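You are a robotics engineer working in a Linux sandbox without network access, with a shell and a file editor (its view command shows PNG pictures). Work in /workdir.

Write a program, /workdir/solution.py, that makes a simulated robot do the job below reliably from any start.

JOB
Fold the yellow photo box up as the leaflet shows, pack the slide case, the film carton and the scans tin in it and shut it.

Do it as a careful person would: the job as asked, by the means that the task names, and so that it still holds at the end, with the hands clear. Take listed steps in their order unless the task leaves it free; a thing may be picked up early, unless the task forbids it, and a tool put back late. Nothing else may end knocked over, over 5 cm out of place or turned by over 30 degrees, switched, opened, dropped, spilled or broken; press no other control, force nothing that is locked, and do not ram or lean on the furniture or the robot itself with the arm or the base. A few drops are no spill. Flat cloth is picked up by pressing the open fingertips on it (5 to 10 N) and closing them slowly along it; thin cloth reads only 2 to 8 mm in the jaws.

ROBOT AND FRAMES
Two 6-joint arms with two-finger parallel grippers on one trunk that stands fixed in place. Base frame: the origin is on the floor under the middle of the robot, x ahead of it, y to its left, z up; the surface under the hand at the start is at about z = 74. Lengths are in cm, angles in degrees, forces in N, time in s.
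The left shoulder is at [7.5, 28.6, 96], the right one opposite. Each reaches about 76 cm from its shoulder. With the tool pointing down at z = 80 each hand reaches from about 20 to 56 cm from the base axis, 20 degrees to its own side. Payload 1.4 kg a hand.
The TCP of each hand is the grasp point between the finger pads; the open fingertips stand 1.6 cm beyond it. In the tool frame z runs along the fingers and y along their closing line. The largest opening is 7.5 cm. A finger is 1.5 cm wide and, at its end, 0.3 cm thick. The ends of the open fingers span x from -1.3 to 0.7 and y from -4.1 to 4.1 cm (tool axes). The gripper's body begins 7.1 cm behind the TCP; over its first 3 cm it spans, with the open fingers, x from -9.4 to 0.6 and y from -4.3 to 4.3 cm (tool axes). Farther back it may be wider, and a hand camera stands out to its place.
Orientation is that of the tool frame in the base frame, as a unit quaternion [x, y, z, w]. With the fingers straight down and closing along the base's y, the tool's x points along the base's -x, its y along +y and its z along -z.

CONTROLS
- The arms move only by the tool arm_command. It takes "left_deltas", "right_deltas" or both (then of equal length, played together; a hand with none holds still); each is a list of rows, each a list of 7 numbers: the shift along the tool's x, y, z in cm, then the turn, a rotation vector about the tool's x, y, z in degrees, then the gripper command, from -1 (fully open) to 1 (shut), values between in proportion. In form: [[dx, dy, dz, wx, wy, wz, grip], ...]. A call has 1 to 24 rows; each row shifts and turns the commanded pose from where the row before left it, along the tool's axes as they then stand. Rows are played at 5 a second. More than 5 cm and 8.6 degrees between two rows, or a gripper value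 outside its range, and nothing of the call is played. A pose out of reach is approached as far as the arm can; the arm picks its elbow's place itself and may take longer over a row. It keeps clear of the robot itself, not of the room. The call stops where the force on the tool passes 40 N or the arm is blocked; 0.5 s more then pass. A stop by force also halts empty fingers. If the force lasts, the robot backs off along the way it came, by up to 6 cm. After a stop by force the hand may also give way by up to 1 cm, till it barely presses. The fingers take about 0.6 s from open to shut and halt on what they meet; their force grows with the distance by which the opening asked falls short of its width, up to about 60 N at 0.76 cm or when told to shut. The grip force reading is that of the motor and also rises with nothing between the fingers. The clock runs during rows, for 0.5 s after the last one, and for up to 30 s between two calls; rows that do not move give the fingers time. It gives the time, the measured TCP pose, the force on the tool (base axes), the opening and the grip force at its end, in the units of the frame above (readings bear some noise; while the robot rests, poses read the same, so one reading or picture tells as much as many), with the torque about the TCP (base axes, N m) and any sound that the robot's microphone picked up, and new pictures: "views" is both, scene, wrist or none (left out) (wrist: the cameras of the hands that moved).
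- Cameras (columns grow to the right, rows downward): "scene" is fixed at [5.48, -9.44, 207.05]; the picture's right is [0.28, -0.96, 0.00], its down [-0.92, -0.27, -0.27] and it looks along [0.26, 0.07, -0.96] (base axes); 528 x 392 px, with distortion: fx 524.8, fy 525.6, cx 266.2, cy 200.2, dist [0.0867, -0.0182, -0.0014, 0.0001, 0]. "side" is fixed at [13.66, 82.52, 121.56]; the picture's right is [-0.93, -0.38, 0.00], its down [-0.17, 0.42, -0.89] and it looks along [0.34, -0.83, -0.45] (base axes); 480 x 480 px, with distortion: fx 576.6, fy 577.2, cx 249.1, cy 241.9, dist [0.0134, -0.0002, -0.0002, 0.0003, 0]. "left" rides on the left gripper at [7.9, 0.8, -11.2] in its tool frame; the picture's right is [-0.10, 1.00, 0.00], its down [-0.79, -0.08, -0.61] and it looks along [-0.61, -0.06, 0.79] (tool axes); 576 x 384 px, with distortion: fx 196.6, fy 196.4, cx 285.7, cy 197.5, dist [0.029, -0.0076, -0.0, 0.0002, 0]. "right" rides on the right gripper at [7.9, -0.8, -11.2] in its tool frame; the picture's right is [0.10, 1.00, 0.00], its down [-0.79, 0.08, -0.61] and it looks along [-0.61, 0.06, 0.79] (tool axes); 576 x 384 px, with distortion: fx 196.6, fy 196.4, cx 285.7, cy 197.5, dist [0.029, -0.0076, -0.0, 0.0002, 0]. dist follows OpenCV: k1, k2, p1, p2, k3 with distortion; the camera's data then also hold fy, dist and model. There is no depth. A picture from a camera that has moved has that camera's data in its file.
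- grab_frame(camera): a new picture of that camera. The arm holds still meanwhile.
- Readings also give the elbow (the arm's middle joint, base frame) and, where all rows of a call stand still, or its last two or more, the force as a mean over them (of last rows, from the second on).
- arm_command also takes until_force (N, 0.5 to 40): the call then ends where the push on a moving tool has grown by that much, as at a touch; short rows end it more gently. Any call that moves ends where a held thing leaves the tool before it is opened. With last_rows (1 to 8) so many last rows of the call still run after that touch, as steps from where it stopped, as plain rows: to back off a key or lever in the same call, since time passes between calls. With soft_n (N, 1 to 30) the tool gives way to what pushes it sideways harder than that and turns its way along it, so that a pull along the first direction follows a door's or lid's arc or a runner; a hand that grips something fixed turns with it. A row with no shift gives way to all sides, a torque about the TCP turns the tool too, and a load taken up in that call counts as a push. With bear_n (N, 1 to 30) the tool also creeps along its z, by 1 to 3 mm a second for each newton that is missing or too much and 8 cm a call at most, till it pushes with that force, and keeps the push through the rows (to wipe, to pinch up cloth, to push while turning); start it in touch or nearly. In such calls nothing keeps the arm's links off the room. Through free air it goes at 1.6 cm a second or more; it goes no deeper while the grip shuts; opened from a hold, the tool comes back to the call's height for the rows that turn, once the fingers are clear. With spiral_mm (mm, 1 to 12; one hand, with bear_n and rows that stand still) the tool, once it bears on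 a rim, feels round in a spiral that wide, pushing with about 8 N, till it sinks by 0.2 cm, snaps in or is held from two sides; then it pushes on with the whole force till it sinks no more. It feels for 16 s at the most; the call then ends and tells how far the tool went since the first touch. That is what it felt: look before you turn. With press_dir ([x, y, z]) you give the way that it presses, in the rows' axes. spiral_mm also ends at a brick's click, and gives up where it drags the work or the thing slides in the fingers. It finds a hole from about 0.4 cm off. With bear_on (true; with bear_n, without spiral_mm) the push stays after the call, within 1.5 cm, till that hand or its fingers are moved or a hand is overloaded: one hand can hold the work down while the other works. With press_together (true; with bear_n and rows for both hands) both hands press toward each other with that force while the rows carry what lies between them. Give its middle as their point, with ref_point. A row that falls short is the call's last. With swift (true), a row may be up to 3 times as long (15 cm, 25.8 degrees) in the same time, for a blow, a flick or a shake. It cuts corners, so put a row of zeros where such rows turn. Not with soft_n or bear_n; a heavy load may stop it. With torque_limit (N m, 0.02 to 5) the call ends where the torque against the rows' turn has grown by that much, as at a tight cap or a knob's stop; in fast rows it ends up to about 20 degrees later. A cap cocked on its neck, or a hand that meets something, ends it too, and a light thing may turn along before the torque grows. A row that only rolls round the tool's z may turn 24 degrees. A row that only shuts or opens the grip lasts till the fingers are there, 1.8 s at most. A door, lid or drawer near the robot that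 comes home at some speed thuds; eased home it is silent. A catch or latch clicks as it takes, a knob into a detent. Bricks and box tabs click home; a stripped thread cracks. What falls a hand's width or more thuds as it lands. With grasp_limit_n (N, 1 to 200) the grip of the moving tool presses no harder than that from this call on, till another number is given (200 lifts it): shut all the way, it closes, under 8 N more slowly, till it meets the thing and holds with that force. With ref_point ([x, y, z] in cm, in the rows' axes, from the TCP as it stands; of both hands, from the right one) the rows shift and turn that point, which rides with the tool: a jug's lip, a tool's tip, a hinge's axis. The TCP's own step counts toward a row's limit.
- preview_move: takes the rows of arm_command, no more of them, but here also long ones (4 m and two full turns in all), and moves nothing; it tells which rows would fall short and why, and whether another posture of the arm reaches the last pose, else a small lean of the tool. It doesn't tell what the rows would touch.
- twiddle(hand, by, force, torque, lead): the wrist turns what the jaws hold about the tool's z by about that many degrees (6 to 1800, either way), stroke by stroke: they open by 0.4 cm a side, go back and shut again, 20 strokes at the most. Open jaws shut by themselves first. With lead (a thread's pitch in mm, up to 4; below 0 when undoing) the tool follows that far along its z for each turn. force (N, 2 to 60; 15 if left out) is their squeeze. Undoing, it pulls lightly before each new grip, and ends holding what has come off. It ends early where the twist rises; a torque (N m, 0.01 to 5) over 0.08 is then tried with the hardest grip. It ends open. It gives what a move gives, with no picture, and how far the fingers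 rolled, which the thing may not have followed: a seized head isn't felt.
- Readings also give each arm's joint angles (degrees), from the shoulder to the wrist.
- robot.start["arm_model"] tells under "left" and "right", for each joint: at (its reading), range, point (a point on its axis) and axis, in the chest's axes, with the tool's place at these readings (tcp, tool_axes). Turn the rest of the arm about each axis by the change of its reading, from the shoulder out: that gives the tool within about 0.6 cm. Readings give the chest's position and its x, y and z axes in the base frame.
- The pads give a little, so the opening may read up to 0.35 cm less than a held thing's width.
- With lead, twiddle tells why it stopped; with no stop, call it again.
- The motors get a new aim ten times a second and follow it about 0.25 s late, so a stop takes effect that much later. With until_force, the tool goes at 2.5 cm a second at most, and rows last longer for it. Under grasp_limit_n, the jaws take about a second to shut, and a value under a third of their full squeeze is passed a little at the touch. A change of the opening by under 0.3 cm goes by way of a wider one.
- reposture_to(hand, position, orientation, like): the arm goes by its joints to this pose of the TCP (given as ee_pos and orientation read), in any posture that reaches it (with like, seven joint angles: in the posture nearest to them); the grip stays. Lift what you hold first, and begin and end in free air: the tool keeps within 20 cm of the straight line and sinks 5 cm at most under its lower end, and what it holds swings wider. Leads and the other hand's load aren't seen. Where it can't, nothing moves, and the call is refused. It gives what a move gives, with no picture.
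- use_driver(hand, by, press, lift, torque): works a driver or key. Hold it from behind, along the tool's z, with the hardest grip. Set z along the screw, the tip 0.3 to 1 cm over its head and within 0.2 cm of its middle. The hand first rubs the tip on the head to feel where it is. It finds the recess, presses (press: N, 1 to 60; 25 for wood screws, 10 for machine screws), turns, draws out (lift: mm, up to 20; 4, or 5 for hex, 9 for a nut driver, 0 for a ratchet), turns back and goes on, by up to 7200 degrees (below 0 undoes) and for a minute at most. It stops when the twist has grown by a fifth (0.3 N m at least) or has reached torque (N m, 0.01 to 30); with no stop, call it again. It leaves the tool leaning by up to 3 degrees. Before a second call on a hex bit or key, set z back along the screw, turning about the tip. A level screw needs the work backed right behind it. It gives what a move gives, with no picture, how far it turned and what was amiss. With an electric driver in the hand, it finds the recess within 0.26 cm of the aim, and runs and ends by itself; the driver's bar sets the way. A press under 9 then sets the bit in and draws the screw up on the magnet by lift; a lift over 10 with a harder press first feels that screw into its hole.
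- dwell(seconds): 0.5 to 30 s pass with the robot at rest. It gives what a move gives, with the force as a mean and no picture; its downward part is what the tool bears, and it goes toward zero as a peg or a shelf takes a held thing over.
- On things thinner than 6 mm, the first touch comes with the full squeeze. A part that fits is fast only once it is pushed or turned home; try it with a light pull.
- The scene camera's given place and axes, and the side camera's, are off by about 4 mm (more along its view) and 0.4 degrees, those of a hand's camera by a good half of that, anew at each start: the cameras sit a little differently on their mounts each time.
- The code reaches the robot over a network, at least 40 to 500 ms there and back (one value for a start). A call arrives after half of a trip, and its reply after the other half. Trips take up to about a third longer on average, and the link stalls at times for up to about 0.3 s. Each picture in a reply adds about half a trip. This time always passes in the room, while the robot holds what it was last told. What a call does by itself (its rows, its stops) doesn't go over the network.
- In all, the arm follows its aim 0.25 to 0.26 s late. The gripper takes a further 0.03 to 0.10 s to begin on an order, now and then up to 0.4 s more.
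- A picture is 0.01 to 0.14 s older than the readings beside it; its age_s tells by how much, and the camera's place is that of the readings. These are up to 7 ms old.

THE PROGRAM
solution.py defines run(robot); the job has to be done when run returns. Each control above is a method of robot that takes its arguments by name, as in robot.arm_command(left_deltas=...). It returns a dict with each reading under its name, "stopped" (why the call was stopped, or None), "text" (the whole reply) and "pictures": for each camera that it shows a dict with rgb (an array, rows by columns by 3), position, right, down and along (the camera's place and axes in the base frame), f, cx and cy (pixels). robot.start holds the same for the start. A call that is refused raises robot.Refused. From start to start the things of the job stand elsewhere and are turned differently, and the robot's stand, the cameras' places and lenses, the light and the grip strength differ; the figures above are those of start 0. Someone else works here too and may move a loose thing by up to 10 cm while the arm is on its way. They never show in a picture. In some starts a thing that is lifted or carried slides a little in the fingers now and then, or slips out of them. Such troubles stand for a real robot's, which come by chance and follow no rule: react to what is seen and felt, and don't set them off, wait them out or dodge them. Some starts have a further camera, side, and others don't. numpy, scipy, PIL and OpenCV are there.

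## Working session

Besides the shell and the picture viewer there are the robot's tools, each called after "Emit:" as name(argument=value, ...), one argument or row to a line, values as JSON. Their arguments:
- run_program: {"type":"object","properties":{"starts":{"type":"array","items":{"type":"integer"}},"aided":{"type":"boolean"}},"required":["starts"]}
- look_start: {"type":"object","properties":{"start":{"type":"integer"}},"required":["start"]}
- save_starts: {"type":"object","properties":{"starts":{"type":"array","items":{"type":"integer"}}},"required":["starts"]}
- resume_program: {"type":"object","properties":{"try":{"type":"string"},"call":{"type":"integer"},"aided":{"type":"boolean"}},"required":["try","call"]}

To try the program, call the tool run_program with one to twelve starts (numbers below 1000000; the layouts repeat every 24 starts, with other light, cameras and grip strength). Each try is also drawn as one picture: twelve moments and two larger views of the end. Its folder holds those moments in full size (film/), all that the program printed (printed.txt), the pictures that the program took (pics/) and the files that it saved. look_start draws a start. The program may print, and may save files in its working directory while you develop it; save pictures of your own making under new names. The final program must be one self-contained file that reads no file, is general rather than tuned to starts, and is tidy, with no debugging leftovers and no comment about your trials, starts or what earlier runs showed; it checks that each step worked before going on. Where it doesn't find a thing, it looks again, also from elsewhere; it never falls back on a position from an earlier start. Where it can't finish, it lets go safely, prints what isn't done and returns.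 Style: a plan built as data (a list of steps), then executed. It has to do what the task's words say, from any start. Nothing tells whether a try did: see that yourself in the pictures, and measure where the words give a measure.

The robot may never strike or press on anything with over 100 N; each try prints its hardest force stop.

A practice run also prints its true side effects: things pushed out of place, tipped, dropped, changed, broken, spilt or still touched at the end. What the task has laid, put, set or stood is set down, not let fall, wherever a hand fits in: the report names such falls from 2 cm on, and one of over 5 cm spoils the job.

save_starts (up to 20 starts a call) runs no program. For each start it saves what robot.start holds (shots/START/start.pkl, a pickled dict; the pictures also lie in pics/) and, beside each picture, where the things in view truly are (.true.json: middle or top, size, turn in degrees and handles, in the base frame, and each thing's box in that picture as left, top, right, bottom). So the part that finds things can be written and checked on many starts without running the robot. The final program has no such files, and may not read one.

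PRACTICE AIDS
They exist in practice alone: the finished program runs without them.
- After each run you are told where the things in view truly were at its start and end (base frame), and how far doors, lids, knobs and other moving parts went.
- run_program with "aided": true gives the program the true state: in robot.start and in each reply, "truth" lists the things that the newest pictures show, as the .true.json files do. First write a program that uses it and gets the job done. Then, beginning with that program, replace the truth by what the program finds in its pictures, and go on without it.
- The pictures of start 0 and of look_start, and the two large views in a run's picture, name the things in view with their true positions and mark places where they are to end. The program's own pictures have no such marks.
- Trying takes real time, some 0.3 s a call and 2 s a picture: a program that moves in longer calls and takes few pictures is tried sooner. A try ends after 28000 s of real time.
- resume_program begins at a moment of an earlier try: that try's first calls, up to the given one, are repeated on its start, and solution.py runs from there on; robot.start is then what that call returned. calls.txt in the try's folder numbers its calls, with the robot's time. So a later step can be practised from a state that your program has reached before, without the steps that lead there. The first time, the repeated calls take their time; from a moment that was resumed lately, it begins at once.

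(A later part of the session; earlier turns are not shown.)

```bash
cd /workdir && cat src/d_vision.py src/d_wthings.py
```

```text
# ---------------------------------------------------------------- seeing
HINGES = [name for name in PANELS if name != 'base']


def camera_axes(picture):
    return Rotation.from_matrix(np.array([picture['right'], picture['down'], picture['along']]).T).as_matrix()


class View:
    """A picture, with the joint angles of the arm that took it."""

    def __init__(self, name, picture, mount):
        self.name, self.picture = name, picture
        self.pose = np.array(picture['position'], float), camera_axes(picture)
        if mount:
            R = self.pose[1] @ mount[1].T
            self.joints = joints_for(name, self.pose[0] - R @ mount[0], R)[0]
        self.rgb = picture['rgb'].astype(np.float32)
        red, green, blue = np.moveaxis(self.rgb, -1, 0)
        self.light = (red + green + blue) / 3
        self.tint = green - blue
        self.yellow = np.clip((self.tint / (3 * self.light + 20) - 0.12) / 0.12, 0, 1) * (red > 0.9 * green)
        self.clear = np.ones(self.light.shape, np.float32)
        self.eye, self.axes = self.pose

    def local(self, points):
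        return (points - self.eye) @ self.axes

    def project(self, local):
        """Pixels of points given in the camera's axes; NaN where it cannot see them."""
        c = self.picture
        k1, k2, p1, p2, k3 = c['dist']
        depth = np.where(local[..., 2] > 0.4 * norm(local), local[..., 2], np.nan)
        x, y = local[..., 0] / depth, local[..., 1] / depth
        r = x * x + y * y
        s = 1 + r * (k1 + r * (k2 + r * k3))
        return np.stack([c['cx'] + c['f'] * (x * s + 2 * p1 * x * y + p2 * (r + 2 * x * x)),
                         c['cy'] + c['fy'] * (y * s + 2 * p2 * x * y + p1 * (r + 2 * y * y))], -1)

    def rays(self, pixels):
        c = self.picture
        K = np.array([[c['f'], 0, c['cx']], [0, c['fy'], c['cy']], [0, 0, 1]])
        flat = cv2.undistortPoints(np.asarray(pixels, float).reshape(-1, 1, 2), K, np.array(c['dist'], float))
        return unit(np.c_[flat[:, 0], np.ones(len(flat))])

    def sample(self, image, local):
        """The image's values at points given in the camera's axes; NaN outside it."""
        pixels = np.nan_to_num(self.project(local), nan=-9.0)
        return map_coordinates(image, [pixels[..., 1], pixels[..., 0]], order=1, cval=np.nan, output=np.float32)

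    def hide(self, centres, radii):
        """Marks what these spheres may cover as not clear."""
        local = self.local(centres)
        ahead = (norm(local) > radii + 3) & (local[:, 2] > 0)
        height, width = self.clear.shape
        rays = self.rays(np.stack(np.meshgrid(np.arange(2, width, 4), np.arange(2, height, 4)), -1))
        covered = (rays @ local[ahead].T > np.sqrt(norm(local[ahead]) ** 2 - radii[ahead] ** 2)).any(1)
        self.clear *= 1 - cv2.resize(covered.reshape(-1, len(range(2, width, 4))).astype(np.float32), (width, height))


class Belief:
    """Gaussian estimate of the box (place, hinge angles) and of the errors of arms and cameras."""

    def __init__(self, start):
        self.slots, mean, spread = {}, [], []
        parts = [('box', [0] * 3, [50] * 3)] + [(name, [0], [0.2]) for name in HINGES]
        for hand in HANDS:
            parts += [((hand, 'joints'), [0, 0, 0, -1, 0, 0], [0.7, 0.8, 1.0, 2.5, 1.5, 2.0]),
                      ((hand, 'stand'), [0, 0, 0, 0, -0.8, 0], [0.3, 0.3, 0.3, 0.5, 0.5, 0.2]),
                      ((hand, 'mount'), [0] * 6, [0.2] * 3 + [0.25] * 3), ((hand, 'play'), [0] * 6, [1] * 6)]
        parts += [(('scene', 'mount'), [0] * 6, [0.5] * 3 + [0.4] * 3), (('scene', 'play'), [0] * 6, [1] * 6)]
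        for key, value, sigma in parts:
            self.slots[key] = np.arange(len(mean), len(mean) + len(value))
            mean += value
            spread += sigma
        self.x, self.cov = np.array(mean, float), np.diag(np.square(spread))
        self.mounts = {'scene': None}
        for hand in HANDS:
            R = Rotation.from_quat(start[hand + '_orientation']).as_matrix()
            picture = start['pictures'][hand]
            self.mounts[hand] = R.T @ np.subtract(picture['position'], start[hand + '_ee_pos']), R.T @ camera_axes(picture)

    def __getitem__(self, key):
        return self.x[self.slots[key]]

    def expect(self, key, value=None, spread=None):
        """Sets a part of the estimate and forgets how it depended on the rest."""
        i = self.slots[key]
        if value is not None:
            self.x[i] = value
        if spread is not None:
            self.cov[i], self.cov[:, i] = 0, 0
            self.cov[i, i] = np.square(spread)

    def loosen(self, key, spread):
        i = self.slots[key]
        self.cov[i, i] += np.square(spread)

    def angles(self):
        return {name: float(self[name][0]) for name in HINGES}

    def box(self):
        return frame(self['box'])

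    def true_pose(self, hand, q):
        """Where the tool truly is when its joints read q."""
        p, R = tool_pose(hand, q + self[hand, 'joints'])
        stand, play = self[hand, 'stand'], self[hand, 'play']
        lean = turn(stand[3:])
        return (p - TABLE * Z) @ lean.T + TABLE * Z + stand[:3] + play[:3], turn(play[3:]) @ lean @ R

    def reading_for(self, hand, p, R):
        """What the joints read when the tool truly is at this pose."""
        stand, play = self[hand, 'stand'], self[hand, 'play']
        lean = turn(stand[3:])
        q, _ = joints_for(hand, (p - TABLE * Z - stand[:3] - play[:3]) @ lean + TABLE * Z, lean.T @ turn(-play[3:]) @ R)
        return q - self[hand, 'joints']

    def camera(self, view):
        mount = self[view.name, 'mount']
        if view.name == 'scene':
            mount = mount + self['scene', 'play']
            return view.pose[0] + mount[:3], turn(mount[3:]) @ view.pose[1]
        p, R = self.true_pose(view.name, view.joints)
        offset, axes = self.mounts[view.name]
        return p + R @ (offset + mount[:3]), R @ turn(mount[3:]) @ axes

    def camera_in_box(self, view):
        (eye, axes), (p, R) = self.camera(view), self.box()
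        return (eye - p) @ R, R.T @ axes

    def camera_rates(self, view):
        """How the camera shifts and turns in the box frame as each part of the estimate grows."""
        eye, axes = self.camera_in_box(view)
        shifts, spins = np.zeros((2, len(self.x), 3))
        for key, slot in self.slots.items():
            for i in slot if key == 'box' or key[0] == view.name else ():
                self.x[i] += 0.01
                moved = self.camera_in_box(view)
                self.x[i] -= 0.01
                shifts[i], spins[i] = (moved[0] - eye) / 0.01, np.radians(rotvec(moved[1] @ axes.T)) / 0.01
        return shifts, spins

    def outline(self, view, names, rated=True):
        """The edges of the named panels as the view should show them.

        Gives their points, the outward direction across each (one pixel long), whether card lies
        behind it, and how many pixels it moves outward as each part of the estimate grows.
        """
        poses = panel_poses(self.angles())
        eye, axes = self.camera_in_box(view)
        points = card_points(poses, 'rim', names)
        owner = np.concatenate([[name] * len(PANELS[name].rim) for name in names])
        outward = np.vstack([PANELS[name].rim_normals @ poses[name][1].T for name in names])
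        upward = np.array([poses[name][1][:, 2] for name in owner])
        across = unit(np.cross(np.cross(upward, outward), points - eye))
        across *= np.sign((across * outward).sum(1))[:, None]
        points = points + upward * np.sign((across * upward).sum(1))[:, None] * CARD / 2
        distance = norm(points - eye)
        pixel = (distance / view.picture['f'])[:, None]
        behind = card_depth(poses, eye, unit(points + across * 0.06 - eye))
        free = (behind > distance + 0.7) & (card_depth(poses, eye, unit(points - eye)) > distance - 0.7)
        backed = np.isfinite(card_depth(poses, eye, unit(points + across * pixel * 3 - eye)))
        free &= backed == np.isfinite(behind)
        local = (points - eye) @ axes
        free &= view.sample(view.clear, local) > 0.9
        shifts, spins = self.camera_rates(view) if rated else np.zeros((2, len(self.x), 3))
        rates = -across @ shifts.T - np.cross(points - eye, across) @ spins.T
        for name in names:
            mine, hinge = owner == name, name
            while hinge != 'base':
                p, R = poses[hinge]
                arm = points[mine] - p - R @ PANELS[hinge].hinge
                rates[mine, self.slots[hinge][0]] = np.radians(np.cross(arm, across[mine]) @ R @ PANELS[hinge].axis)
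                hinge = PANELS[hinge].parent
        return local[free], (across * pixel @ axes)[free], backed[free], (rates / pixel)[free], owner[free]

    def fit(self, view, hinges=()):
        """Updates the estimate from the card's edges; gives the share of them that was found."""
        self.expect((view.name, 'play'), 0, [0.15] * 3 + [0.1 if view.name == 'scene' else 0.35] * 3)
        if hinges:
            prior, cov = self.x.copy(), self.cov.copy()
            self.match(view, [name for name in PANELS if not any(name in family(hinge) for hinge in hinges)])
            angles = [self.search(view, hinge) for hinge in hinges]
            self.x, self.cov = prior, cov
            for hinge, angle in zip(hinges, angles):
                self.expect(hinge, angle, 3)
        return self.match(view, list(PANELS))

    def decide(self, view, guesses):
        """Fits the view with each of several sets of hinge angles, keeps the best fit and gives its number."""
        prior, results = (self.x, self.cov), []
        for angles in guesses:
            self.x, self.cov = prior[0].copy(), prior[1].copy()
            for name, angle in angles.items():
                self.expect(name, angle, 3)
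            merit = sum(1.5 * good - 0.5 * total for good, total in self.seen.values()) if self.fit(view) else -np.inf
            results.append((merit, self.x, self.cov))
        best = max(range(len(guesses)), key=lambda i: results[i][0])
        self.x, self.cov = results[best][1:]
        return best

    def search(self, view, hinge):
        """Sets a hinge to the angle that explains the view best, nearness to the expected one counting a little."""
        expected, scores = self[hinge][0], {}
        for angle in np.arange(0, 121, 3.0):
            self.expect(hinge, angle)
            local, across, backed = self.outline(view, family(hinge), False)[:3]
            offset, found = find_edges(view, local, across, backed, np.full(len(local), 5), 5)
            support = np.where(found, 1 - abs(offset) / 8, -0.5) * np.where(backed, 0.5, 1)
            scores[angle] = support.sum() - abs(angle - expected) / 8
        self.expect(hinge, max(scores, key=scores.get))
        return self[hinge][0]

    def match(self, view, names):
        prior, stiffness, cov = self.x.copy(), np.linalg.inv(self.cov), self.cov
        for widest in (30, 22, 14, 9, 6, 4, 3):
            local, across, backed, rates, owner = self.outline(view, names)
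            if len(local) < 30:
                break
            reach = np.clip(3 * np.sqrt(((rates @ self.cov) * rates).sum(1)), 3, widest)
            offset, found = find_edges(view, local, across, backed, reach, widest)
            step = np.zeros(len(prior))
            for scale in (2, 1, 0.5, 0.5):
                miss = offset - rates @ step
                weight = found / (1 + (miss / (scale * reach)) ** 2) ** 2 / (0.8 * reach) ** 2
                information = stiffness + rates.T @ (rates * weight[:, None])
                step = np.linalg.solve(information, rates.T @ (weight * offset) + stiffness @ (prior - self.x))
            self.x += step
            cov = np.linalg.inv(information)
        else:
            good = found & (abs(miss) < 2)
            share = good[~backed].sum() / max((~backed).sum(), 40)
            self.seen = {name: (int(good[owner == name].sum()), int((owner == name).sum())) for name in PANELS}
            if share > 0.5:
                self.cov = cov
                return share
        self.x = prior
        return 0.0


def find_edges(view, local, across, backed, reach, widest):
    """For each expected edge point: how many pixels outward it truly lies, and whether it was found."""
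    steps = np.arange(-widest - 3, widest + 3.1, 0.5)
    line = local[:, None] + across[:, None] * steps[:, None]
    yellow, tint, light = (view.sample(image, line) for image in (view.yellow, view.tint, view.light))
    windows = np.lib.stride_tricks.sliding_window_view(np.stack([yellow, tint, light]), 13, axis=-1)
    inner, outer = windows[..., :6].mean(-1), windows[..., 7:].mean(-1)
    shade = np.minimum(abs(inner[2] - outer[2]) / (inner[2] + outer[2] + 10) * 12, 1.2) * np.minimum(inner[0], outer[0])
    score = np.nan_to_num(np.where(backed[:, None], shade, inner[0] - outer[0]))
    away = abs(steps[6:-6]) / reach[:, None]
    best = np.where(away > 1, -1, score - 0.2 * away).argmax(1)
    rows = np.arange(len(best))
    profile = np.nan_to_num(np.where(backed[:, None], windows[2][rows, best], windows[1][rows, best]))
    drop = profile[:, :1] - profile[:, -1:]
    inside = np.clip((profile - profile[:, -1:]) / np.where(abs(drop) < 1, 1, drop), 0, 1)
    return steps[best] + 0.5 * (inside.sum(1) - 0.5), score[rows, best] > 0.45


def best_place(looks, points, weights, middle, span, step):
    """The place (x, y, yaw) at which the weighted points collect the most from the (view, image) pairs."""
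    score = 0.0
    for _ in range(3):
        xs, ys, yaws = (m + np.arange(-s, s + 1e-6, d) for m, s, d in zip(middle, span, step))
        spots = np.stack(np.meshgrid(xs, ys, TABLE, indexing='ij'), -1).reshape(-1, 1, 3)
        scores = np.array([sum(np.nan_to_num(view.sample(image, view.local(spots + points @ turn(Z, yaw).T))) @ weights
                               for view, image in looks) for yaw in yaws])
        i, j = np.unravel_index(scores.argmax(), scores.shape)
        middle, span, step, score = np.r_[spots[j, 0, :2], yaws[i]], np.array(step), np.array(step) / 3, scores[i, j]
    return middle, score / abs(weights).sum()


def find_box(views, angles, middle, span):
    """Rough place of the box, folded to these angles, and how well it matches."""
    poses = panel_poses(angles)
    card = card_points(poses, 'face')[::9]
    grid = np.stack(np.meshgrid(np.arange(-18, 19, 2.0), np.arange(-23, 36, 2.0), 0), -1).reshape(-1, 3)
    apart = cKDTree(card_points(poses, 'face')[:, :2]).query(grid[:, :2])[0]
    ring = grid[(apart > 1.2) & (apart < 3.5)]
    looks = [(view, (2 * view.yellow - 1) * view.clear) for view in views]
    return best_place(looks, np.vstack([card, ring]), np.r_[np.ones(len(card)), -np.ones(len(ring))], middle, span, (2.5, 2.5, 8))


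def leaflet_face(across, up):
    """Points on the leaflet's face, from the middle of its foot."""
    across, up = np.broadcast_arrays(across, up)
    return np.stack([14.4 * up, across, 26.5 * up], -1).reshape(-1, 3)


def find_leaflet(views):
    across, up = np.linspace(-20, 20, 15), np.linspace(0.03, 0.96, 10)
    face = leaflet_face(across[:, None], up)
    foot = leaflet_face(across, 0)
    ring = np.vstack([foot - 1.2 * X, foot - 2.5 * X, leaflet_face(across, 1.05), leaflet_face(22.2, up), leaflet_face(-22.2, up)])
    looks = []
    for view in views:
        green = view.rgb[..., 1]
        if (view.yellow > 0.9).sum() > 500:
            bright = (green / np.percentile(green[view.yellow > 0.9], 60) - 0.85) / 0.12
            looks.append((view, np.clip(bright, -1, 1) * view.clear))
    weights = np.r_[np.ones(len(face)), -2 * np.ones(len(ring))]
    return best_place(looks, np.vstack([face, ring]), weights, (60, 15, 0), (27, 36, 56), (3, 3, 8))


class Outline:
    """The convex outline of some points, seen from above."""

    def __init__(self, points):
        self.sides = ConvexHull(points[:, :2]).equations

    def outside(self, points):
        """How far outside it the points lie; below zero within it."""
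        return (points[..., :2] @ self.sides[:, :2].T + self.sides[:, 2]).max(-1)


def find_table(view, place):
    """The outline of the reddish wood that the box lies on."""
    spots = grid(np.arange(10, 85, 0.5), np.arange(-60, 65, 0.5), TABLE)
    red, green, yellow = (np.nan_to_num(view.sample(cv2.blur(image, (3, 3)), view.local(spots)))
                          for image in (view.rgb[..., 0], view.rgb[..., 1], view.yellow))
    near = (norm(spots[:, :2] - place[:2]) < 28) & (yellow < 0.1) & (red > 1.15 * green)
    warmth = (red - green) / np.sqrt(green + 10)
    wood = (warmth > 0.68 * np.median(warmth[near])) & (yellow < 0.1)
    wood = cv2.morphologyEx(wood.reshape(150, -1).astype(np.uint8), cv2.MORPH_OPEN, np.ones((7, 7)))
    return Outline(spots[wood.ravel() > 0])


class Colours:
    """How much each pixel of a view has the colour of each thing, and how much it is white like a label or a glare."""

    def __init__(self, view, things):
        smooth = cv2.GaussianBlur(view.rgb, (0, 0), 0.7)
        red, green, blue = np.moveaxis(smooth, -1, 0)
        wood = (red > 1.12 * green) & (red < 1.8 * green) & (green > 1.08 * blue) & (view.yellow < 0.1) & (green > 40)
        wood |= not wood.any()
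        self.view, self.own = view, {}
        for thing in things:
            hue = (smooth @ thing.colour / (smooth.sum(-1) + 30)).astype(np.float32)
            hue -= max(np.median(hue[wood]), 0) + 0.015
            share = np.clip(1.4 * hue / np.maximum(cv2.dilate(hue, np.ones((5, 5))), 0.05), 0, 1)
            self.own[thing] = share * (1 - view.yellow) * (smooth.sum(-1) > 60) * view.clear
        usual = (cv2.blur(blue * wood, (71, 71)) + 0.02 * np.median(blue[wood])) / (cv2.blur(wood * 1.0, (71, 71)) + 0.02)
        self.white = np.clip((blue / usual - 1.2) / 0.6, 0, 1) * view.clear


def cover(image, shapes):
    """For each convex shape, given by pixels on and in it, the sum of the image over it."""
    sums, totals = np.pad(image.cumsum(1), ((0, 0), (1, 0))), np.zeros(len(shapes))
    for i in np.flatnonzero(np.isfinite(shapes).all((1, 2))):
        hull = cv2.convexHull(shapes[i].astype(np.float32))[:, 0]
        hull = np.roll(hull, -hull[:, 1].argmin(), 0)
        low = hull[:, 1].argmax()
        rows = np.arange(max(int(hull[0, 1]) + 1, 0), min(int(hull[low, 1]) + 1, len(sums)))
        sides = hull[:low + 1], np.roll(hull[::-1], 1, 0)[:len(hull) - low + 1]
        ends = np.sort([np.interp(rows, side[:, 1], side[:, 0]) + 0.5 for side in sides], 0)
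        values = map_coordinates(sums, [[rows, rows], np.clip(ends, 0, image.shape[1])], order=1)
        totals[i] = (values[1] - values[0]).sum()
    return totals


class Thing:
    """One of the things to pack: a block, or a drum if it is round.  Its slot is its place in the box."""

    def __init__(self, name, size, colour, slot, round_=False):
        self.name, self.size, self.colour, self.slot, self.round = name, np.array(size), colour, np.array(slot), round_
        way = np.arange(0, 360, 15)
        rim = np.c_[cosd(way), sind(way), 0 * way] / 2 if round_ else grid([-0.5, 0.5], [-0.5, 0.5], [0])
        self.corners = np.vstack([rim, rim + Z]) * size
        body = grid(*[np.linspace(-0.5, 0.5, int(edge / 0.6) + 2) for edge in size])
        self.body = np.vstack([(body[norm(body[:, :2]) <= (0.5 if round_ else 1)] + Z / 2) * size, self.corners])
        self.place, self.packed = None, None

    def at(self, places, points, floor=0.0):
        """Where points of the thing are when it lies at each of the places."""
        p, R = frame(places)
        return p[..., None, :] + floor * Z + points @ transposed(R)

    def fit(self, colours, guess, span, floor=0.0, hidden=0.0):
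        """The place within span of the guess where the thing covers the most of its colours, and how well it does."""
        view, own = colours.view, colours.own[self]
        foreign = np.maximum(sum(colours.own.values()) - 2 * own, 0)
        image = (2 * np.minimum(own + colours.white * (1 - np.minimum(foreign, 1)), 1) - view.clear) * (1 - hidden)
        place, turns = np.array(guess, float), 90.0 * (not self.round)
        for count in (4, 2, 2, 2, 2):
            steps = np.linspace(-1, 1, 2 * count + 1)
            places = place + grid(steps * span, steps * span, np.unique(steps * turns))
            shapes = view.project(view.local(self.at(places, self.corners, floor)))
            best = cover(image, shapes).argmax()
            place, span, turns = places[best], span / count, turns / count
        shape = np.nan_to_num(shapes[best])
        shapes = np.array([shape, 1.4 * shape - 0.4 * shape.mean(0)])
        area, coloured, wrong, total, like = (cover(part, shapes) for part in (np.ones_like(own), own, foreign, image, np.maximum(image, 0)))
        return place, (total[0] - wrong[0] - like[1] + like[0] + min(2 * coloured[0], 0.3 * area[0])) / max(area[0], 30)

    def candidates(self, colours):
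        """The places in a whole view that look like the thing, with their merits."""
        view, found = colours.view, []
        patches = cv2.morphologyEx((colours.own[self] + colours.white > 0.55).astype(np.uint8), cv2.MORPH_OPEN, np.ones((3, 3)))
        _, _, stats, middles = cv2.connectedComponentsWithStats(patches)
        for area, middle in zip(stats[1:, cv2.CC_STAT_AREA], middles[1:]):
            ray = view.axes @ view.rays(middle)[0]
            distance = (TABLE + self.size[2] - view.eye[2]) / min(ray[2], -0.2)
            if 5 < area * (distance / view.picture['f']) ** 2 < 130:
                found.append(self.fit(colours, (view.eye + distance * ray) * [1, 1, 0], 3))
        return found


def make_things():
    return [Thing('slide case', (7.5, 5.5, 2.2), (-0.7, -0.1, 0.7), (-3.4, -0.9, 90)),
            Thing('film carton', (6.0, 3.8, 3.8), (-0.7, 1, -0.3), (3.3, -3.0, 0)),
            Thing('scans tin', (5.0, 5.0, 1.9), (1, -2, 1), (3.3, 2.7, 0), round_=True)]
```

```bash
cd /workdir && cat src/e_arms.py src/f_plan.py
```

```text
# ---------------------------------------------------------------- moving
JOINT_LAG = np.array([0.05, 0.2, 0.15, 0.7, 0.7, 1.2])   # how far friction holds a joint back


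class Failed(Exception):
    """A step did not work out."""


class OutOfReach(Failed):
    """A step cannot be done with the box where it is."""


class Arms:
    """Moves the hands to true poses, allowing for the soft joints."""

    def __init__(self, robot, belief):
        self.robot, self.belief, self.reading = robot, belief, robot.start
        self.aim = {hand: self.read(hand) for hand in HANDS}
        self.opening = {hand: min(self.gap(hand), OPEN) for hand in HANDS}
        self.goal = {hand: self.joints(hand) for hand in HANDS}
        self.trim = {hand: np.zeros(6) for hand in HANDS}
        self.leaning, self.clicks = set(), 0

    def read(self, hand):
        return (np.array(self.reading[hand + '_ee_pos'], float),
                Rotation.from_quat(self.reading[hand + '_orientation']).as_matrix())

    def joints(self, hand):
        return joints_for(hand, *self.read(hand))[0]

    def pose(self, hand):
        return self.belief.true_pose(hand, self.joints(hand))

    def gap(self, hand):
        return self.reading[hand + '_finger_gap']

    def force(self, hand):
        return np.array(self.reading[hand + '_contact_force'], float)

    def spheres(self, hand):
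        return arm_spheres(hand, joints_for(hand, *self.pose(hand))[0], self.gap(hand))

    def grip_value(self, gap):
        return float(np.clip(1 - 2 * gap / OPEN, -1, 1))

    def send(self, rows, **options):
        """Plays the rows of one hand or both, while a leaning hand keeps its push; gives the reason if they were stopped."""
        count = max(map(len, rows.values()))
        played = {hand: rows.get(hand, []) + [[0.0] * 6 + [self.grip_value(self.opening[hand])]] * count
                  for hand in self.leaning | set(rows)}
        for i in range(0, count, 24):
            deltas = {hand + '_deltas': part[i:min(i + 24, count)] for hand, part in played.items()}
            self.reading = self.robot.arm_command(**deltas, **options)
            self.clicks += str(self.reading.get('heard')).count('click')
            if self.reading['stopped'] or 'out of reach' in self.reading['text']:
                for hand in rows:
                    self.aim[hand], self.goal[hand] = self.read(hand), self.joints(hand)
                return self.reading['stopped'] or 'out of reach'
        return None

    def rows(self, hand, ps, Rs, gaps=None, pushes=None, points=None, speed=8.0, spin=35.0, least=1):
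        """The rows that lead through true poses, leaning into the given pushes (N) at the given points."""
        ps, Rs, rows = np.reshape(ps, (-1, 3)), np.reshape(Rs, (-1, 3, 3)), []
        gaps = np.broadcast_to(self.opening[hand] if gaps is None else gaps, len(ps))
        for i, goal in enumerate(self.belief.reading_for(hand, ps, Rs)):
            q = goal + self.trim[hand] + JOINT_LAG * np.tanh((goal - self.goal[hand]) / 0.7)
            if pushes is not None:
                pivots, axes, _ = chain(hand, goal)
                lever = np.reshape(points, (-1, 3))[i] - ps[i] + pivots[6] - pivots[:6]
                q = q + np.degrees((np.cross(lever / 100, np.reshape(pushes, (-1, 3))[i]) * axes).sum(1) / STIFFNESS)
            (p0, R0), (p1, R1) = self.aim[hand], tool_pose(hand, np.clip(q, JOINT_RANGE[:, 0] + 0.5, JOINT_RANGE[:, 1] - 0.5))
            w = rotvec(R0.T @ R1)
            count = max(int(max(norm(p1 - p0) / speed, norm(w) / spin, abs(gaps[i] - self.opening[hand]) / 10) * 5) + 1, least)
            for k in range(count):
                gap = self.opening[hand] + (gaps[i] - self.opening[hand]) * (k + 1) / count
                rows.append([*((p1 - p0) @ R0 @ turn(w, k / count) / count).tolist(), *(w / count).tolist(), self.grip_value(gap)])
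            self.aim[hand], self.goal[hand], self.opening[hand] = (p1, R1), goal, float(gaps[i])
        return rows

    def follow(self, hand, ps, Rs, gaps=None, pushes=None, points=None, speed=8.0, spin=35.0, rest=0, **options):
        """Moves through true poses and rests for so many rows."""
        rows = self.rows(hand, ps, Rs, gaps, pushes, points, speed, spin)
        return self.send({hand: rows + [[0.0] * 6 + rows[-1][6:]] * rest}, **options)

    def grip(self, hand, gap, rows=1, **options):
        self.opening[hand] = gap
        return self.send({hand: [[0.0] * 6 + [self.grip_value(gap)]] * rows}, **options)

    def shift(self, hand, way, gap=None, speed=10.0, **options):
        """Shifts the aim by a vector, whatever the hand touches."""
        count = int(norm(way) / speed * 5) + 1
        self.opening[hand] = self.opening[hand] if gap is None else gap
        p, R = self.aim[hand]
        self.aim[hand] = p + way, R
        self.goal[hand] = self.goal[hand] + joints_for(hand, p + way, R)[0] - joints_for(hand, p, R)[0]
        return self.send({hand: [[*(way @ R / count).tolist(), 0.0, 0.0, 0.0, self.grip_value(self.opening[hand])]] * count}, **options)

    def settle(self, hand, p, R, gap=None, within=0.2):
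        """Goes to a pose in free air and corrects what the joints fall short by."""
        self.follow(hand, p, R, gap, rest=1)
        for _ in range(2):
            if norm(self.pose(hand)[0] - p) < within:
                break
            miss = self.goal[hand] - self.joints(hand)
            q = joints_for(hand, *self.aim[hand])[0] + miss
            self.trim[hand], kept = q - self.goal[hand], self.trim[hand]
            self.follow(hand, p, R, rest=1)
            self.trim[hand] = kept

    def swing(self, hand, q):
        """Goes by the joints to the posture q."""
        p, R = tool_pose(hand, q)
        try:
            self.reading = self.robot.reposture_to(hand=hand, position=p.tolist(),
                                                   orientation=Rotation.from_matrix(R).as_quat().tolist())
        except self.robot.Refused:
            if self.follow(hand, *self.belief.true_pose(hand, np.linspace(self.joints(hand), q, 9)[1:]), speed=15):
                raise Failed(f'the {hand} arm cannot get there')
            return
        self.aim[hand], self.goal[hand] = (p, R), q

    def wait(self, seconds):
        self.reading = self.robot.dwell(seconds=seconds)

    def bear(self, hand, newtons):
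        """Presses straight down, and goes on pressing while the other hand works."""
        down = (-Z @ self.aim[hand][1]).tolist()
        stopped = self.grip(hand, self.opening[hand], rows=7, bear_n=newtons, press_dir=down, bear_on=True)
        self.aim[hand], self.goal[hand] = self.read(hand), self.joints(hand)
        return stopped


# ---------------------------------------------------------------- choosing how to stand the hands
DOWN = np.diag([-1.0, 1.0, -1.0])
INNER, MIDDLE, OUTER = -1, 0, 1
LEANS = np.arange(-36, 37, 9)
PARK = {hand: joints_for(hand, np.array([25, 43.0 * s, 97]), DOWN)[0] for hand, s in HANDS.items()}


class Room:
    """What the arms have to keep clear of; slack lets them come that much nearer."""

    def __init__(self, points, slack=0.0):
        self.tree, self.slack = cKDTree(points), slack

    def gap(self, spheres):
        near = self.tree.query(spheres, distance_upper_bound=9)[0] + self.slack
        body = slice(0, len(ARM_SHAPE))
        above = (spheres[..., body, 2] - RADII[body] - TABLE).min(-1)
        return np.minimum(np.minimum((near - RADII).min(-1), above), np.minimum(trunk_gap(spheres) - 0.7, 5))


def strain(margin):
    """The cost of coming so near to a joint's limit."""
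    return np.where(margin > 7, (np.maximum(16 - margin, 0) / 5) ** 2, np.inf)


def postures(hand, p, R, gaps, costs, room):
    """Of several ways through poses, those that the hand can take, the cheapest first: numbers, costs and spheres."""
    q, margin = joints_for(hand, p, R)
    cost = np.where((abs(np.diff(q, axis=1)) < 120).all((1, 2)), costs + strain(margin.min(1)), np.inf)
    fit = np.argsort(cost)[:min(np.isfinite(cost).sum(), 4000 // p.shape[1])]
    if not len(fit):
        return fit, cost[fit], None
    spheres = arm_spheres(hand, q[fit], gaps)
    clear = room.gap(spheres).min(1)
    cost = cost[fit] + np.where(clear > 0.5, np.maximum(2 - clear, 0) ** 2, np.inf)
    order = np.argsort(cost)[:np.isfinite(cost).sum()]
    return fit[order], cost[order], spheres[order]


def choose(p, R, gaps, costs, room, holds=None, hands=HANDS):
    """Picks a hand and one of several ways through poses; holds gives the other hand's postures to hold the card.

    Gives (cost, hand, which way, the working arm's spheres, which hold).
    """
    best = (np.inf, None, None, None, None)
    for hand in hands:
        numbers, cost, spheres = postures(hand, p, R, gaps, costs, room)
        grips = None
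        for k, i in enumerate(numbers[:14]):
            if cost[k] >= best[0]:
                break
            if holds is None:
                best = (cost[k], hand, i, spheres[k], None)
                break
            grips = grips or holds(OTHER[hand])
            way_in = joints_for(hand, p[i, 0] + 3 * Z, R[i, 0])[0] - np.outer([9, 20, 34], np.eye(6)[0])
            swept = np.vstack([spheres[k, ::-1 - len(gaps) // 9], arm_spheres(hand, way_in, gaps[0])])
            for first in range(0, min(len(grips[0]), 900), 100):
                if cost[k] + grips[1][first] >= best[0]:
                    break
                part = slice(first, first + 100)
                clear = arms_gap(grips[2][part, 0], swept)
                total = cost[k] + grips[1][part] + np.where(clear > 3, np.maximum(5 - clear, 0) ** 2 / 2, np.inf)
                if total.min() < best[0]:
                    best = (total.min(), hand, i, spheres[k], grips[0][first + total.argmin()])
    return best


class Holds:
    """Tool poses (box frame) that keep the box in place, their costs, the opening, the panels touched and any slanting push."""

    def __init__(self, spots, R, contact, costs, gap=0.0, touched=(), push=None):
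        self.p, self.R = spots - R @ contact, R
        self.costs, self.gap, self.touched, self.push = costs, gap, touched, push

    def poses(self, box, which=slice(None)):
        return box[0] + apply(box[1], self.p[which]), box[1] @ self.R[which]


FRONT = family('front wall') + ['left front ear', 'right front ear']


def tip_holds(spots):
    """The shut fingertips press on one of the spots (x, y, cost)."""
    tilts = np.vstack([[0, 0], grid([14, 26, 36], np.arange(0, 360, 45))])
    options = grid(np.arange(len(spots)), np.arange(len(tilts)), np.arange(0, 360, 30)).astype(int)
    spot, (tilt, way) = spots[options[:, 0]], tilts[options[:, 1]].T
    R = turn(np.c_[cosd(way), sind(way), 0 * way], tilt) @ turn(Z, options[:, 2]) @ DOWN
    slant = np.degrees(np.arccos(unit(R @ (TCP + TIP * Z)) @ -Z))
    costs, steep = spot[:, 2] + (slant / 22) ** 2 + (tilt / 35) ** 2, slant < 38
    return Holds(spot[steep] * [1, 1, 0] + CARD * Z, R[steep], TIP * Z, costs[steep])


def ear_holds():
    """The slanting edges of the open fingers press on both back ears."""
    tilts = np.array([28.0, 33, 38])
    return Holds(np.array([0, 7.7, 5.4]), turn(X, -tilts) @ turn(Z, 90) @ DOWN, np.array([-3.1, 0, -0.5]),
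                 ((tilts - 35) / 8) ** 2, OPEN, ['left back ear', 'right back ear'])


def rim_holds(xs):
    """The shut fingertips lean on the top of the front wall, the wrist well out."""
    x, tilt, lean, twist = grid(xs, [32, 38], [-20, -10, 0, 10, 20], [0, 90, 180]).T
    R = turn(X, tilt) @ turn(Y, lean) @ DOWN @ turn(Z, twist)
    spots = np.outer(x, X) + [0, -7.2, WALL + CARD] + R @ (0.9 * X) * (twist == 90)[:, None]
    return Holds(spots, R, TIP * Z, (lean / 20) ** 2 + (x / 6) ** 2 + (twist != 90) / 2, 0.0, FRONT, [0, 4.5, -15])


class Stroke:
    """The work of one hand about a panel's hinge, while the other may take one of some holds.

    A way is (along, out, up, roll, gap, finger): the place of the inner or outer fingertip, or of
    the point between them, from the hinge; how far the wrist leans in over the hinge; the opening.
    A stance is (shift along the hinge, lean along it, extra roll, turn of the tool about its own z).
    Later lists angles that the card will take during the stroke.
    """

    def __init__(self, hinge, ways, stances, touched, holds=None, later=(), hands=HANDS):
        panel = PANELS[hinge]
        self.origin, self.axes = panel.hinge * [1, 1, 0], np.column_stack([panel.axis, panel.out, Z])
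        self.ways, self.stances, self.touched = np.array(ways, float), stances, touched
        self.holds, self.later, self.hands = holds, later, hands
        self.costs = ((stances[:, :3] / [5, 22, 14]) ** 2).sum(1)
        self.hand = self.stance = None
        self.press = np.array([18.0, 21.0])

    def poses(self, box, ways, stance=None):
        """Tool positions, orientations and the fingertip's places in the room."""
        shift, lean, roll, twist = np.moveaxis((self.stance if stance is None else stance)[..., None], -2, 0)
        ways = np.atleast_2d(ways)
        R = self.axes @ turn(X, ways[:, 3] + roll) @ turn(Y, lean) @ DOWN
        tips = self.origin + (ways[:, :3] + shift[..., None] * X) @ self.axes.T
        p = tips - apply(R @ turn(Z, (twist + 90) % 180 - 90), TIP * Z + (ways[:, 4] * ways[:, 5] / 2)[:, None] * Y)
        return box[0] + apply(box[1], p), box[1] @ (R @ turn(Z, twist)), box[0] + apply(box[1], tips)

    def way_of(self, box, pose, gap, finger):
        """The way that the tool is at."""
        axes, R = box[1] @ self.axes, pose[1] @ turn(Z, -self.stance[3])
        tip = pose[0] + R @ turn(Z, (self.stance[3] + 90) % 180 - 90) @ [0, gap * finger / 2, TIP]
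        tip = (tip - box[0] - box[1] @ self.origin) @ axes - self.stance[0] * X
        closing = R[:, 1] @ axes
        return np.array([*tip, heading(closing[1:]) - self.stance[2], gap, finger])

    def adopt(self, box, hand, R):
        """Takes the orientation that a hand already has as the stance."""
        roll, lean, twist = Rotation.from_matrix((box[1] @ self.axes).T @ R @ DOWN).as_euler('XYZ', degrees=True)
        self.hand, self.stance = hand, np.array([0, lean, roll, -twist])

    def feet(self):
        """The points of the box frame that need the table under them."""
        low = self.ways[(self.ways[:, 2] < 0.5) & (self.ways[:, 3] < 5)]
        outer = low[:, :3] + np.outer(low[:, 4] + 0.7, Y)
        return np.vstack([0.85 * PANELS['base'].corners, 12 * Y, self.origin + outer @ self.axes.T])

    def rough_costs(self, places):
        """How hard the stroke is with the box at each of many places, by the joints' limits and the trunk alone."""
        box, plain = frame(places[:, None, None]), self.stances[:, 0] == 0
        p, R, _ = self.poses(box, self.ways[np.unique(np.linspace(0, len(self.ways) - 1, 4).round().astype(int))], self.stances[plain])
        bulk = p[..., None, :] + np.array([[8.6, 0, -12.1], [-8.6, 0, -9], [-4.4, 0, -18]]) @ transposed(R)
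        best, by_trunk = np.full(len(places), np.inf), ((bulk[..., 0] < 21) & (bulk[..., 2] < 91)).any(-1)
        for hand in self.hands:
            cost = (strain(np.where(by_trunk, 0, joints_for(hand, p, R)[1]).min(2)) + self.costs[plain]).min(1)
            if self.holds and self.holds.touched:
                margin = joints_for(OTHER[hand], *self.holds.poses(box))[1][:, 0]
                cost += (strain(margin) + self.holds.costs).min(1)
            best = np.minimum(best, cost)
        return best


# ---------------------------------------------------------------- the ways of the fingers
def polar(radius, angle, outside=0.0):
    """(out, up) of a point on a panel folded to this angle, or so far outside its middle plane."""
    return np.array([radius * cosd(angle) + outside * sind(angle), CARD / 2 + radius * sind(angle) - outside * cosd(angle)])


def pinch_ways(width, angle, roll, most=135):
    """The inner fingertip bears on the card inside the crease; the outer pad takes the panel's edge up.

    Gives the ways from the open set-down to the full roll, the panel's angle at the end, and the
    opening that keeps it from being folded farther than most.
    """
    foot = np.clip(width * cosd(angle) + 0.8 - OPEN, max(-0.8 - angle / 13, -3.2), -0.8)
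    level = min(angle / 6 - 4, 0)
    rolls = np.linspace(level, roll, 5)
    rise = (width * sind(angle - level) + foot * sind(level) - foot * sind(rolls)) / width
    ahead = np.interp(np.degrees(np.arcsin(np.clip(rise, -1, 1))), [0, 32, 50], [0, 32, 90])
    gaps = np.r_[min(width * cosd(angle) + 1.2 - foot, OPEN), width * cosd(ahead) - foot * cosd(rolls)]
    shut = max(width * cosd(most - 45) - foot * cosd(45), 0.5)
    ways = [[0, foot, CARD, r, max(gap, shut), INNER] for r, gap in zip([level, *rolls], gaps)]
    return np.array(ways), min(roll + ahead[-1], most), shut


def sprung_back(angle):
    """Where a crease comes to rest after it was folded this far."""
    return max(0.58 * angle - 8, 0.4 * angle)


def fold_stroke(name, enough):
    first, last = (pinch_ways(span(name), angle, 45)[0] for angle in (0, min(enough, 50)))
    ways = np.vstack([first[0] + [0, 0, 7, 0, 0, 0], first[[0, 3, 5]], last[[0, 3, 5]]])
    return Stroke(name, ways, grid([-1.5, 0, 1.5], LEANS, [0], [0, 180]), family(name))


def tuck_stroke(name, upright=82):
    """The outer pad takes the ear round by its far end, nearly onto the side wall, and lets it back."""
    side = PANELS[name].parent
    end = PANELS[name].out @ PANELS[side].axis
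    path = [(4.9, 1.2, 1.5), (4.8, 3.0, 1.5), (4.0, 4.1, 1.6), (2.2, 4.4, 1.8), (0.3, 4.3, 1.8), (-1.7, 3.8, 1.9),
            (-3.2, 2.4, 2.1), (-3.6, 0.6, 2.3), (-2.8, 3.0, 2.4), (0.4, 4.2, 3.0), (1.4, 4.2, 7)]
    ways = ([[end * 12.2, polar(5.2, upright)[0] + 3.0, height, -6, 6.5, OUTER] for height in (7.5, 1.5)] +
            [[end * (7.33 + beyond), *polar(height, upright, -inward), -6, 4.5, OUTER] for beyond, inward, height in path])
    spots = np.c_[grid([-4.5, 0, 4.5], [2, 5, 10]), np.tile([0, 0, 0.8], 3)] * [1, -PANELS[name].out[1], 1]
    return Stroke(side, ways, grid([0], [-14, 0, 14], [-6, 0], 90 - 90 * end + np.arange(-30, 31, 15)), [name, side], tip_holds(spots))


def nudge_stroke(side):
    """The outer pad nudges a side wall upright."""
    ways = [[0, out, up, -4, 5.5, OUTER] for out, up in ((3.7, 8), (3.7, 3.9), (-0.1, 3.9), (2, 4.2), (2, 8))]
    spots = np.c_[grid([-4.5, 0, 4.5], [-4, 0, 4, 10]), np.tile([0, 0, 0, 0.5], 3)]
    return Stroke(side, ways, grid([-3, 0, 3], LEANS, [-8, 0], [0, 180]), family(side), tip_holds(spots))


def front_ways(states):
    """The inner fingertip hooks the inner wall near its edge and takes the three front panels through states.

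    A state gives their angles, the fingertip's distance from the inner wall's crease, the roll and the opening.
    Gives the ways and the pushes that the creases need along them.
    """
    ways, pushes = [], []
    for wall, top, inner, touch, roll, gap in states:
        angle = wall + top + inner
        edge = polar(5.32, wall) + polar(0.67, wall + top) + polar(5.09, angle) - 2 * polar(0, 0)
        lying = max(angle, 105 + roll)
        ways.append([0, *(edge + polar(touch - 5.09, lying, np.interp(angle, [130, 200], [0.45, 0.15])) - polar(0, 0)), roll, gap, INNER])
        pushes.append([0, -2.5 * sind(lying), 2.5 * min(cosd(lying), 0)])
    return np.array(ways), np.array(pushes)


RAISING = [(0, 1, 21, 3.6, -42, 0), (2, 5, 32, 3.6, -42, 0), (8, 9, 40, 3.6, -42, 0), (21, 11, 43, 3.6, -42, 0),
           (45, 11, 44, 3.6, -40, 0), (68, 11, 44, 3.6, -35, 0), (82, 12, 46, 3.6, -30, 0)]
ROLLING = [(48, 2, 24, 3.4, -35, 6), (68, 9, 38, 3.5, -32, 6), (86, 12, 46, 3.6, -26, 6), (90, 17, 66, 3.6, -17, 6),
           (90, 22, 92, 3.6, -8, 5.4)]
DRAGGING = np.array([[0, out, up, roll, gap, INNER]
                     for out, up, roll, gap in ((-3.5, 4.2, -5, 4.2), (-3.5, 3.0, 0, 3.7), (-3.1, 2.05, 0, 3.2), (-2.3, 1.2, 0, 2.4))])
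RESUMING = np.array([[0, out, up, roll, gap, OUTER] for out, up, roll, gap in (
    (7, 6, -35, OPEN), (4.5, 2.6, -35, OPEN), (2.4, 2.8, -35, OPEN), (0.2, 3.3, -33, OPEN), (0.3, 3.6, -18, 5.8))])
FRONT_STANCES = grid([-1.5, 0, 1.5], LEANS, [-8, 0, 8], [0, 180])


def raise_stroke():
    before = [[0, 13.0, height, -42, 0, INNER] for height in (6, 0.8)]
    spots = np.c_[grid([-4.5, 0, 4.5], [0, 4]), [0.4, 0.6, 0, 0.2, 0.4, 0.6]]
    return Stroke('front wall', np.vstack([before, front_ways(RAISING)[0]]), FRONT_STANCES, family('front wall'), tip_holds(spots))


def roll_stroke():
    ways = front_ways(ROLLING)[0]
    before = ways[0] + [[0, 2.5, 3, 0, 0, 0], [0, 2, 0, 0, 0, 0]]
    return Stroke('front wall', np.vstack([before, ways, DRAGGING[0]]), FRONT_STANCES, FRONT, ear_holds())


def lock_stroke():
    return Stroke('front wall', [[0, -0.5, up, 0, 0, MIDDLE] for up in (8, 6.4, 5.6)], grid([0], [-9, 0, 9], [-8, 0], [0, 180]), PANELS)


def lid_point(wall, lid, along, outside):
    """(out, up) from the back wall's hinge of a point so far along the lid."""
    return polar(WALL, wall) + polar(along, wall + lid, outside) - polar(0, 0)


LIFTING = [(0, 0, -33), (22, 1, -10), (44, 2, 12), (64, 3, 27), (80, 5, 30), (93, 6, 31)]


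def lift_stroke():
    """The jaws hold the left wing while the back wall and the lid go through states (wall, lid, roll)."""
    ways = np.array([[-7.9, *(lid_point(wall, lid, 6.8, -3.0) + TIP * np.array([sind(roll), -cosd(roll)])), roll, 3.5, MIDDLE]
                     for wall, lid, roll in LIFTING])
    later = [{'back wall': wall, 'lid': lid} for wall, lid, _ in LIFTING[3:]]
    return Stroke('back wall', np.vstack([ways[0] + [0, 3.5, 5.5, 0, 0, 0], ways]), grid([0], [0], [-6, 0, 6], [87]),
                  family('back wall'), rim_holds([-4, 0, 4]), later)


def lid_ways(states):
    """The shut fingertips push the lid from behind through states (wall, lid); gives the ways and the pushes."""
    ways = [[0, *(lid_point(wall, lid, 5.5, CARD / 2) + [0.4, -0.3]), -38, 0, MIDDLE] for wall, lid in states]
    pushes = [[0, -(1.5 + lid / 30) * sind(wall + lid) - 1.5 * (lid < 45), (1.5 + lid / 30) * cosd(wall + lid)] for wall, lid in states]
    return np.array(ways), np.array(pushes)


SHUTTING = [(50, 5), (70, 15), (88, 27), (90, 40), (90, 50), (90, 60)]


def shut_stroke(wall=37, lid=0):
    edge = lid_point(wall, lid, 14.25, 0)
    behind = [[0, *(edge + polar(along, 52, 3)), -38, 0, MIDDLE] for along in (4, -6)]
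    later = [{'back wall': wall, 'lid': lid} for wall, lid in SHUTTING[2:]]
    return Stroke('back wall', np.vstack([behind, lid_ways([*SHUTTING[::3], (90, 66), (90, 90)])[0]]),
                  grid([-1.5, 0, 1.5], [-16, -8, 0, 8, 16], [-5, 0, 5], [270]), family('back wall'), rim_holds([0]), later)


def pack_stroke():
    """The right hand reaches down into each quarter of the box."""
    ways = [[x, y - 7.65, up, 0, 5, MIDDLE] for x, y, up in ((-3.3, -2.5, 1), (3.3, 2.5, 1), (3.3, 2.5, 8))]
    return Stroke('back wall', ways, grid([0], [-10, 0, 10], [-10, 0, 10], [0, 90, 180, 270]), PANELS, hands=['right'])


def carry_stroke(side, angle):
    """The jaws take a raised side wall."""
    out, up = polar(3.0, angle)
    ways = [[0, out, height, np.clip(angle - 90, -8, 0), 4.5, MIDDLE] for height in (7.5, up)]
    return Stroke(side, ways, grid([-4, 0, 4], LEANS, [-8, 0, 8], [0, 180]), family(side))


def grasps(thing):
    """Tool poses in the thing's frame that hold it between the pads, how far each would turn it on shutting, and costs."""
    askew = [0] if thing.round else np.array([-1, 0, 1]) * (OPEN - thing.size[1]) * 7
    yaw, skew, tilt = grid(np.arange(0, 360, 30 if thing.round else 180), askew, np.arange(-48, 49, 8)).T
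    R = turn(Z, yaw) @ turn(Y, tilt) @ DOWN
    lowest = np.minimum(R @ [0.7, 0, TIP], R @ [-1.3, 0, TIP])[:, 2]
    p = np.c_[(R @ [0.3, 0, -1.0])[:, :2], max(thing.size[2] - 2.1, 0.5) - lowest]
    return p, R, skew, (tilt / 28) ** 2 + 2.0 * (skew != 0)
```

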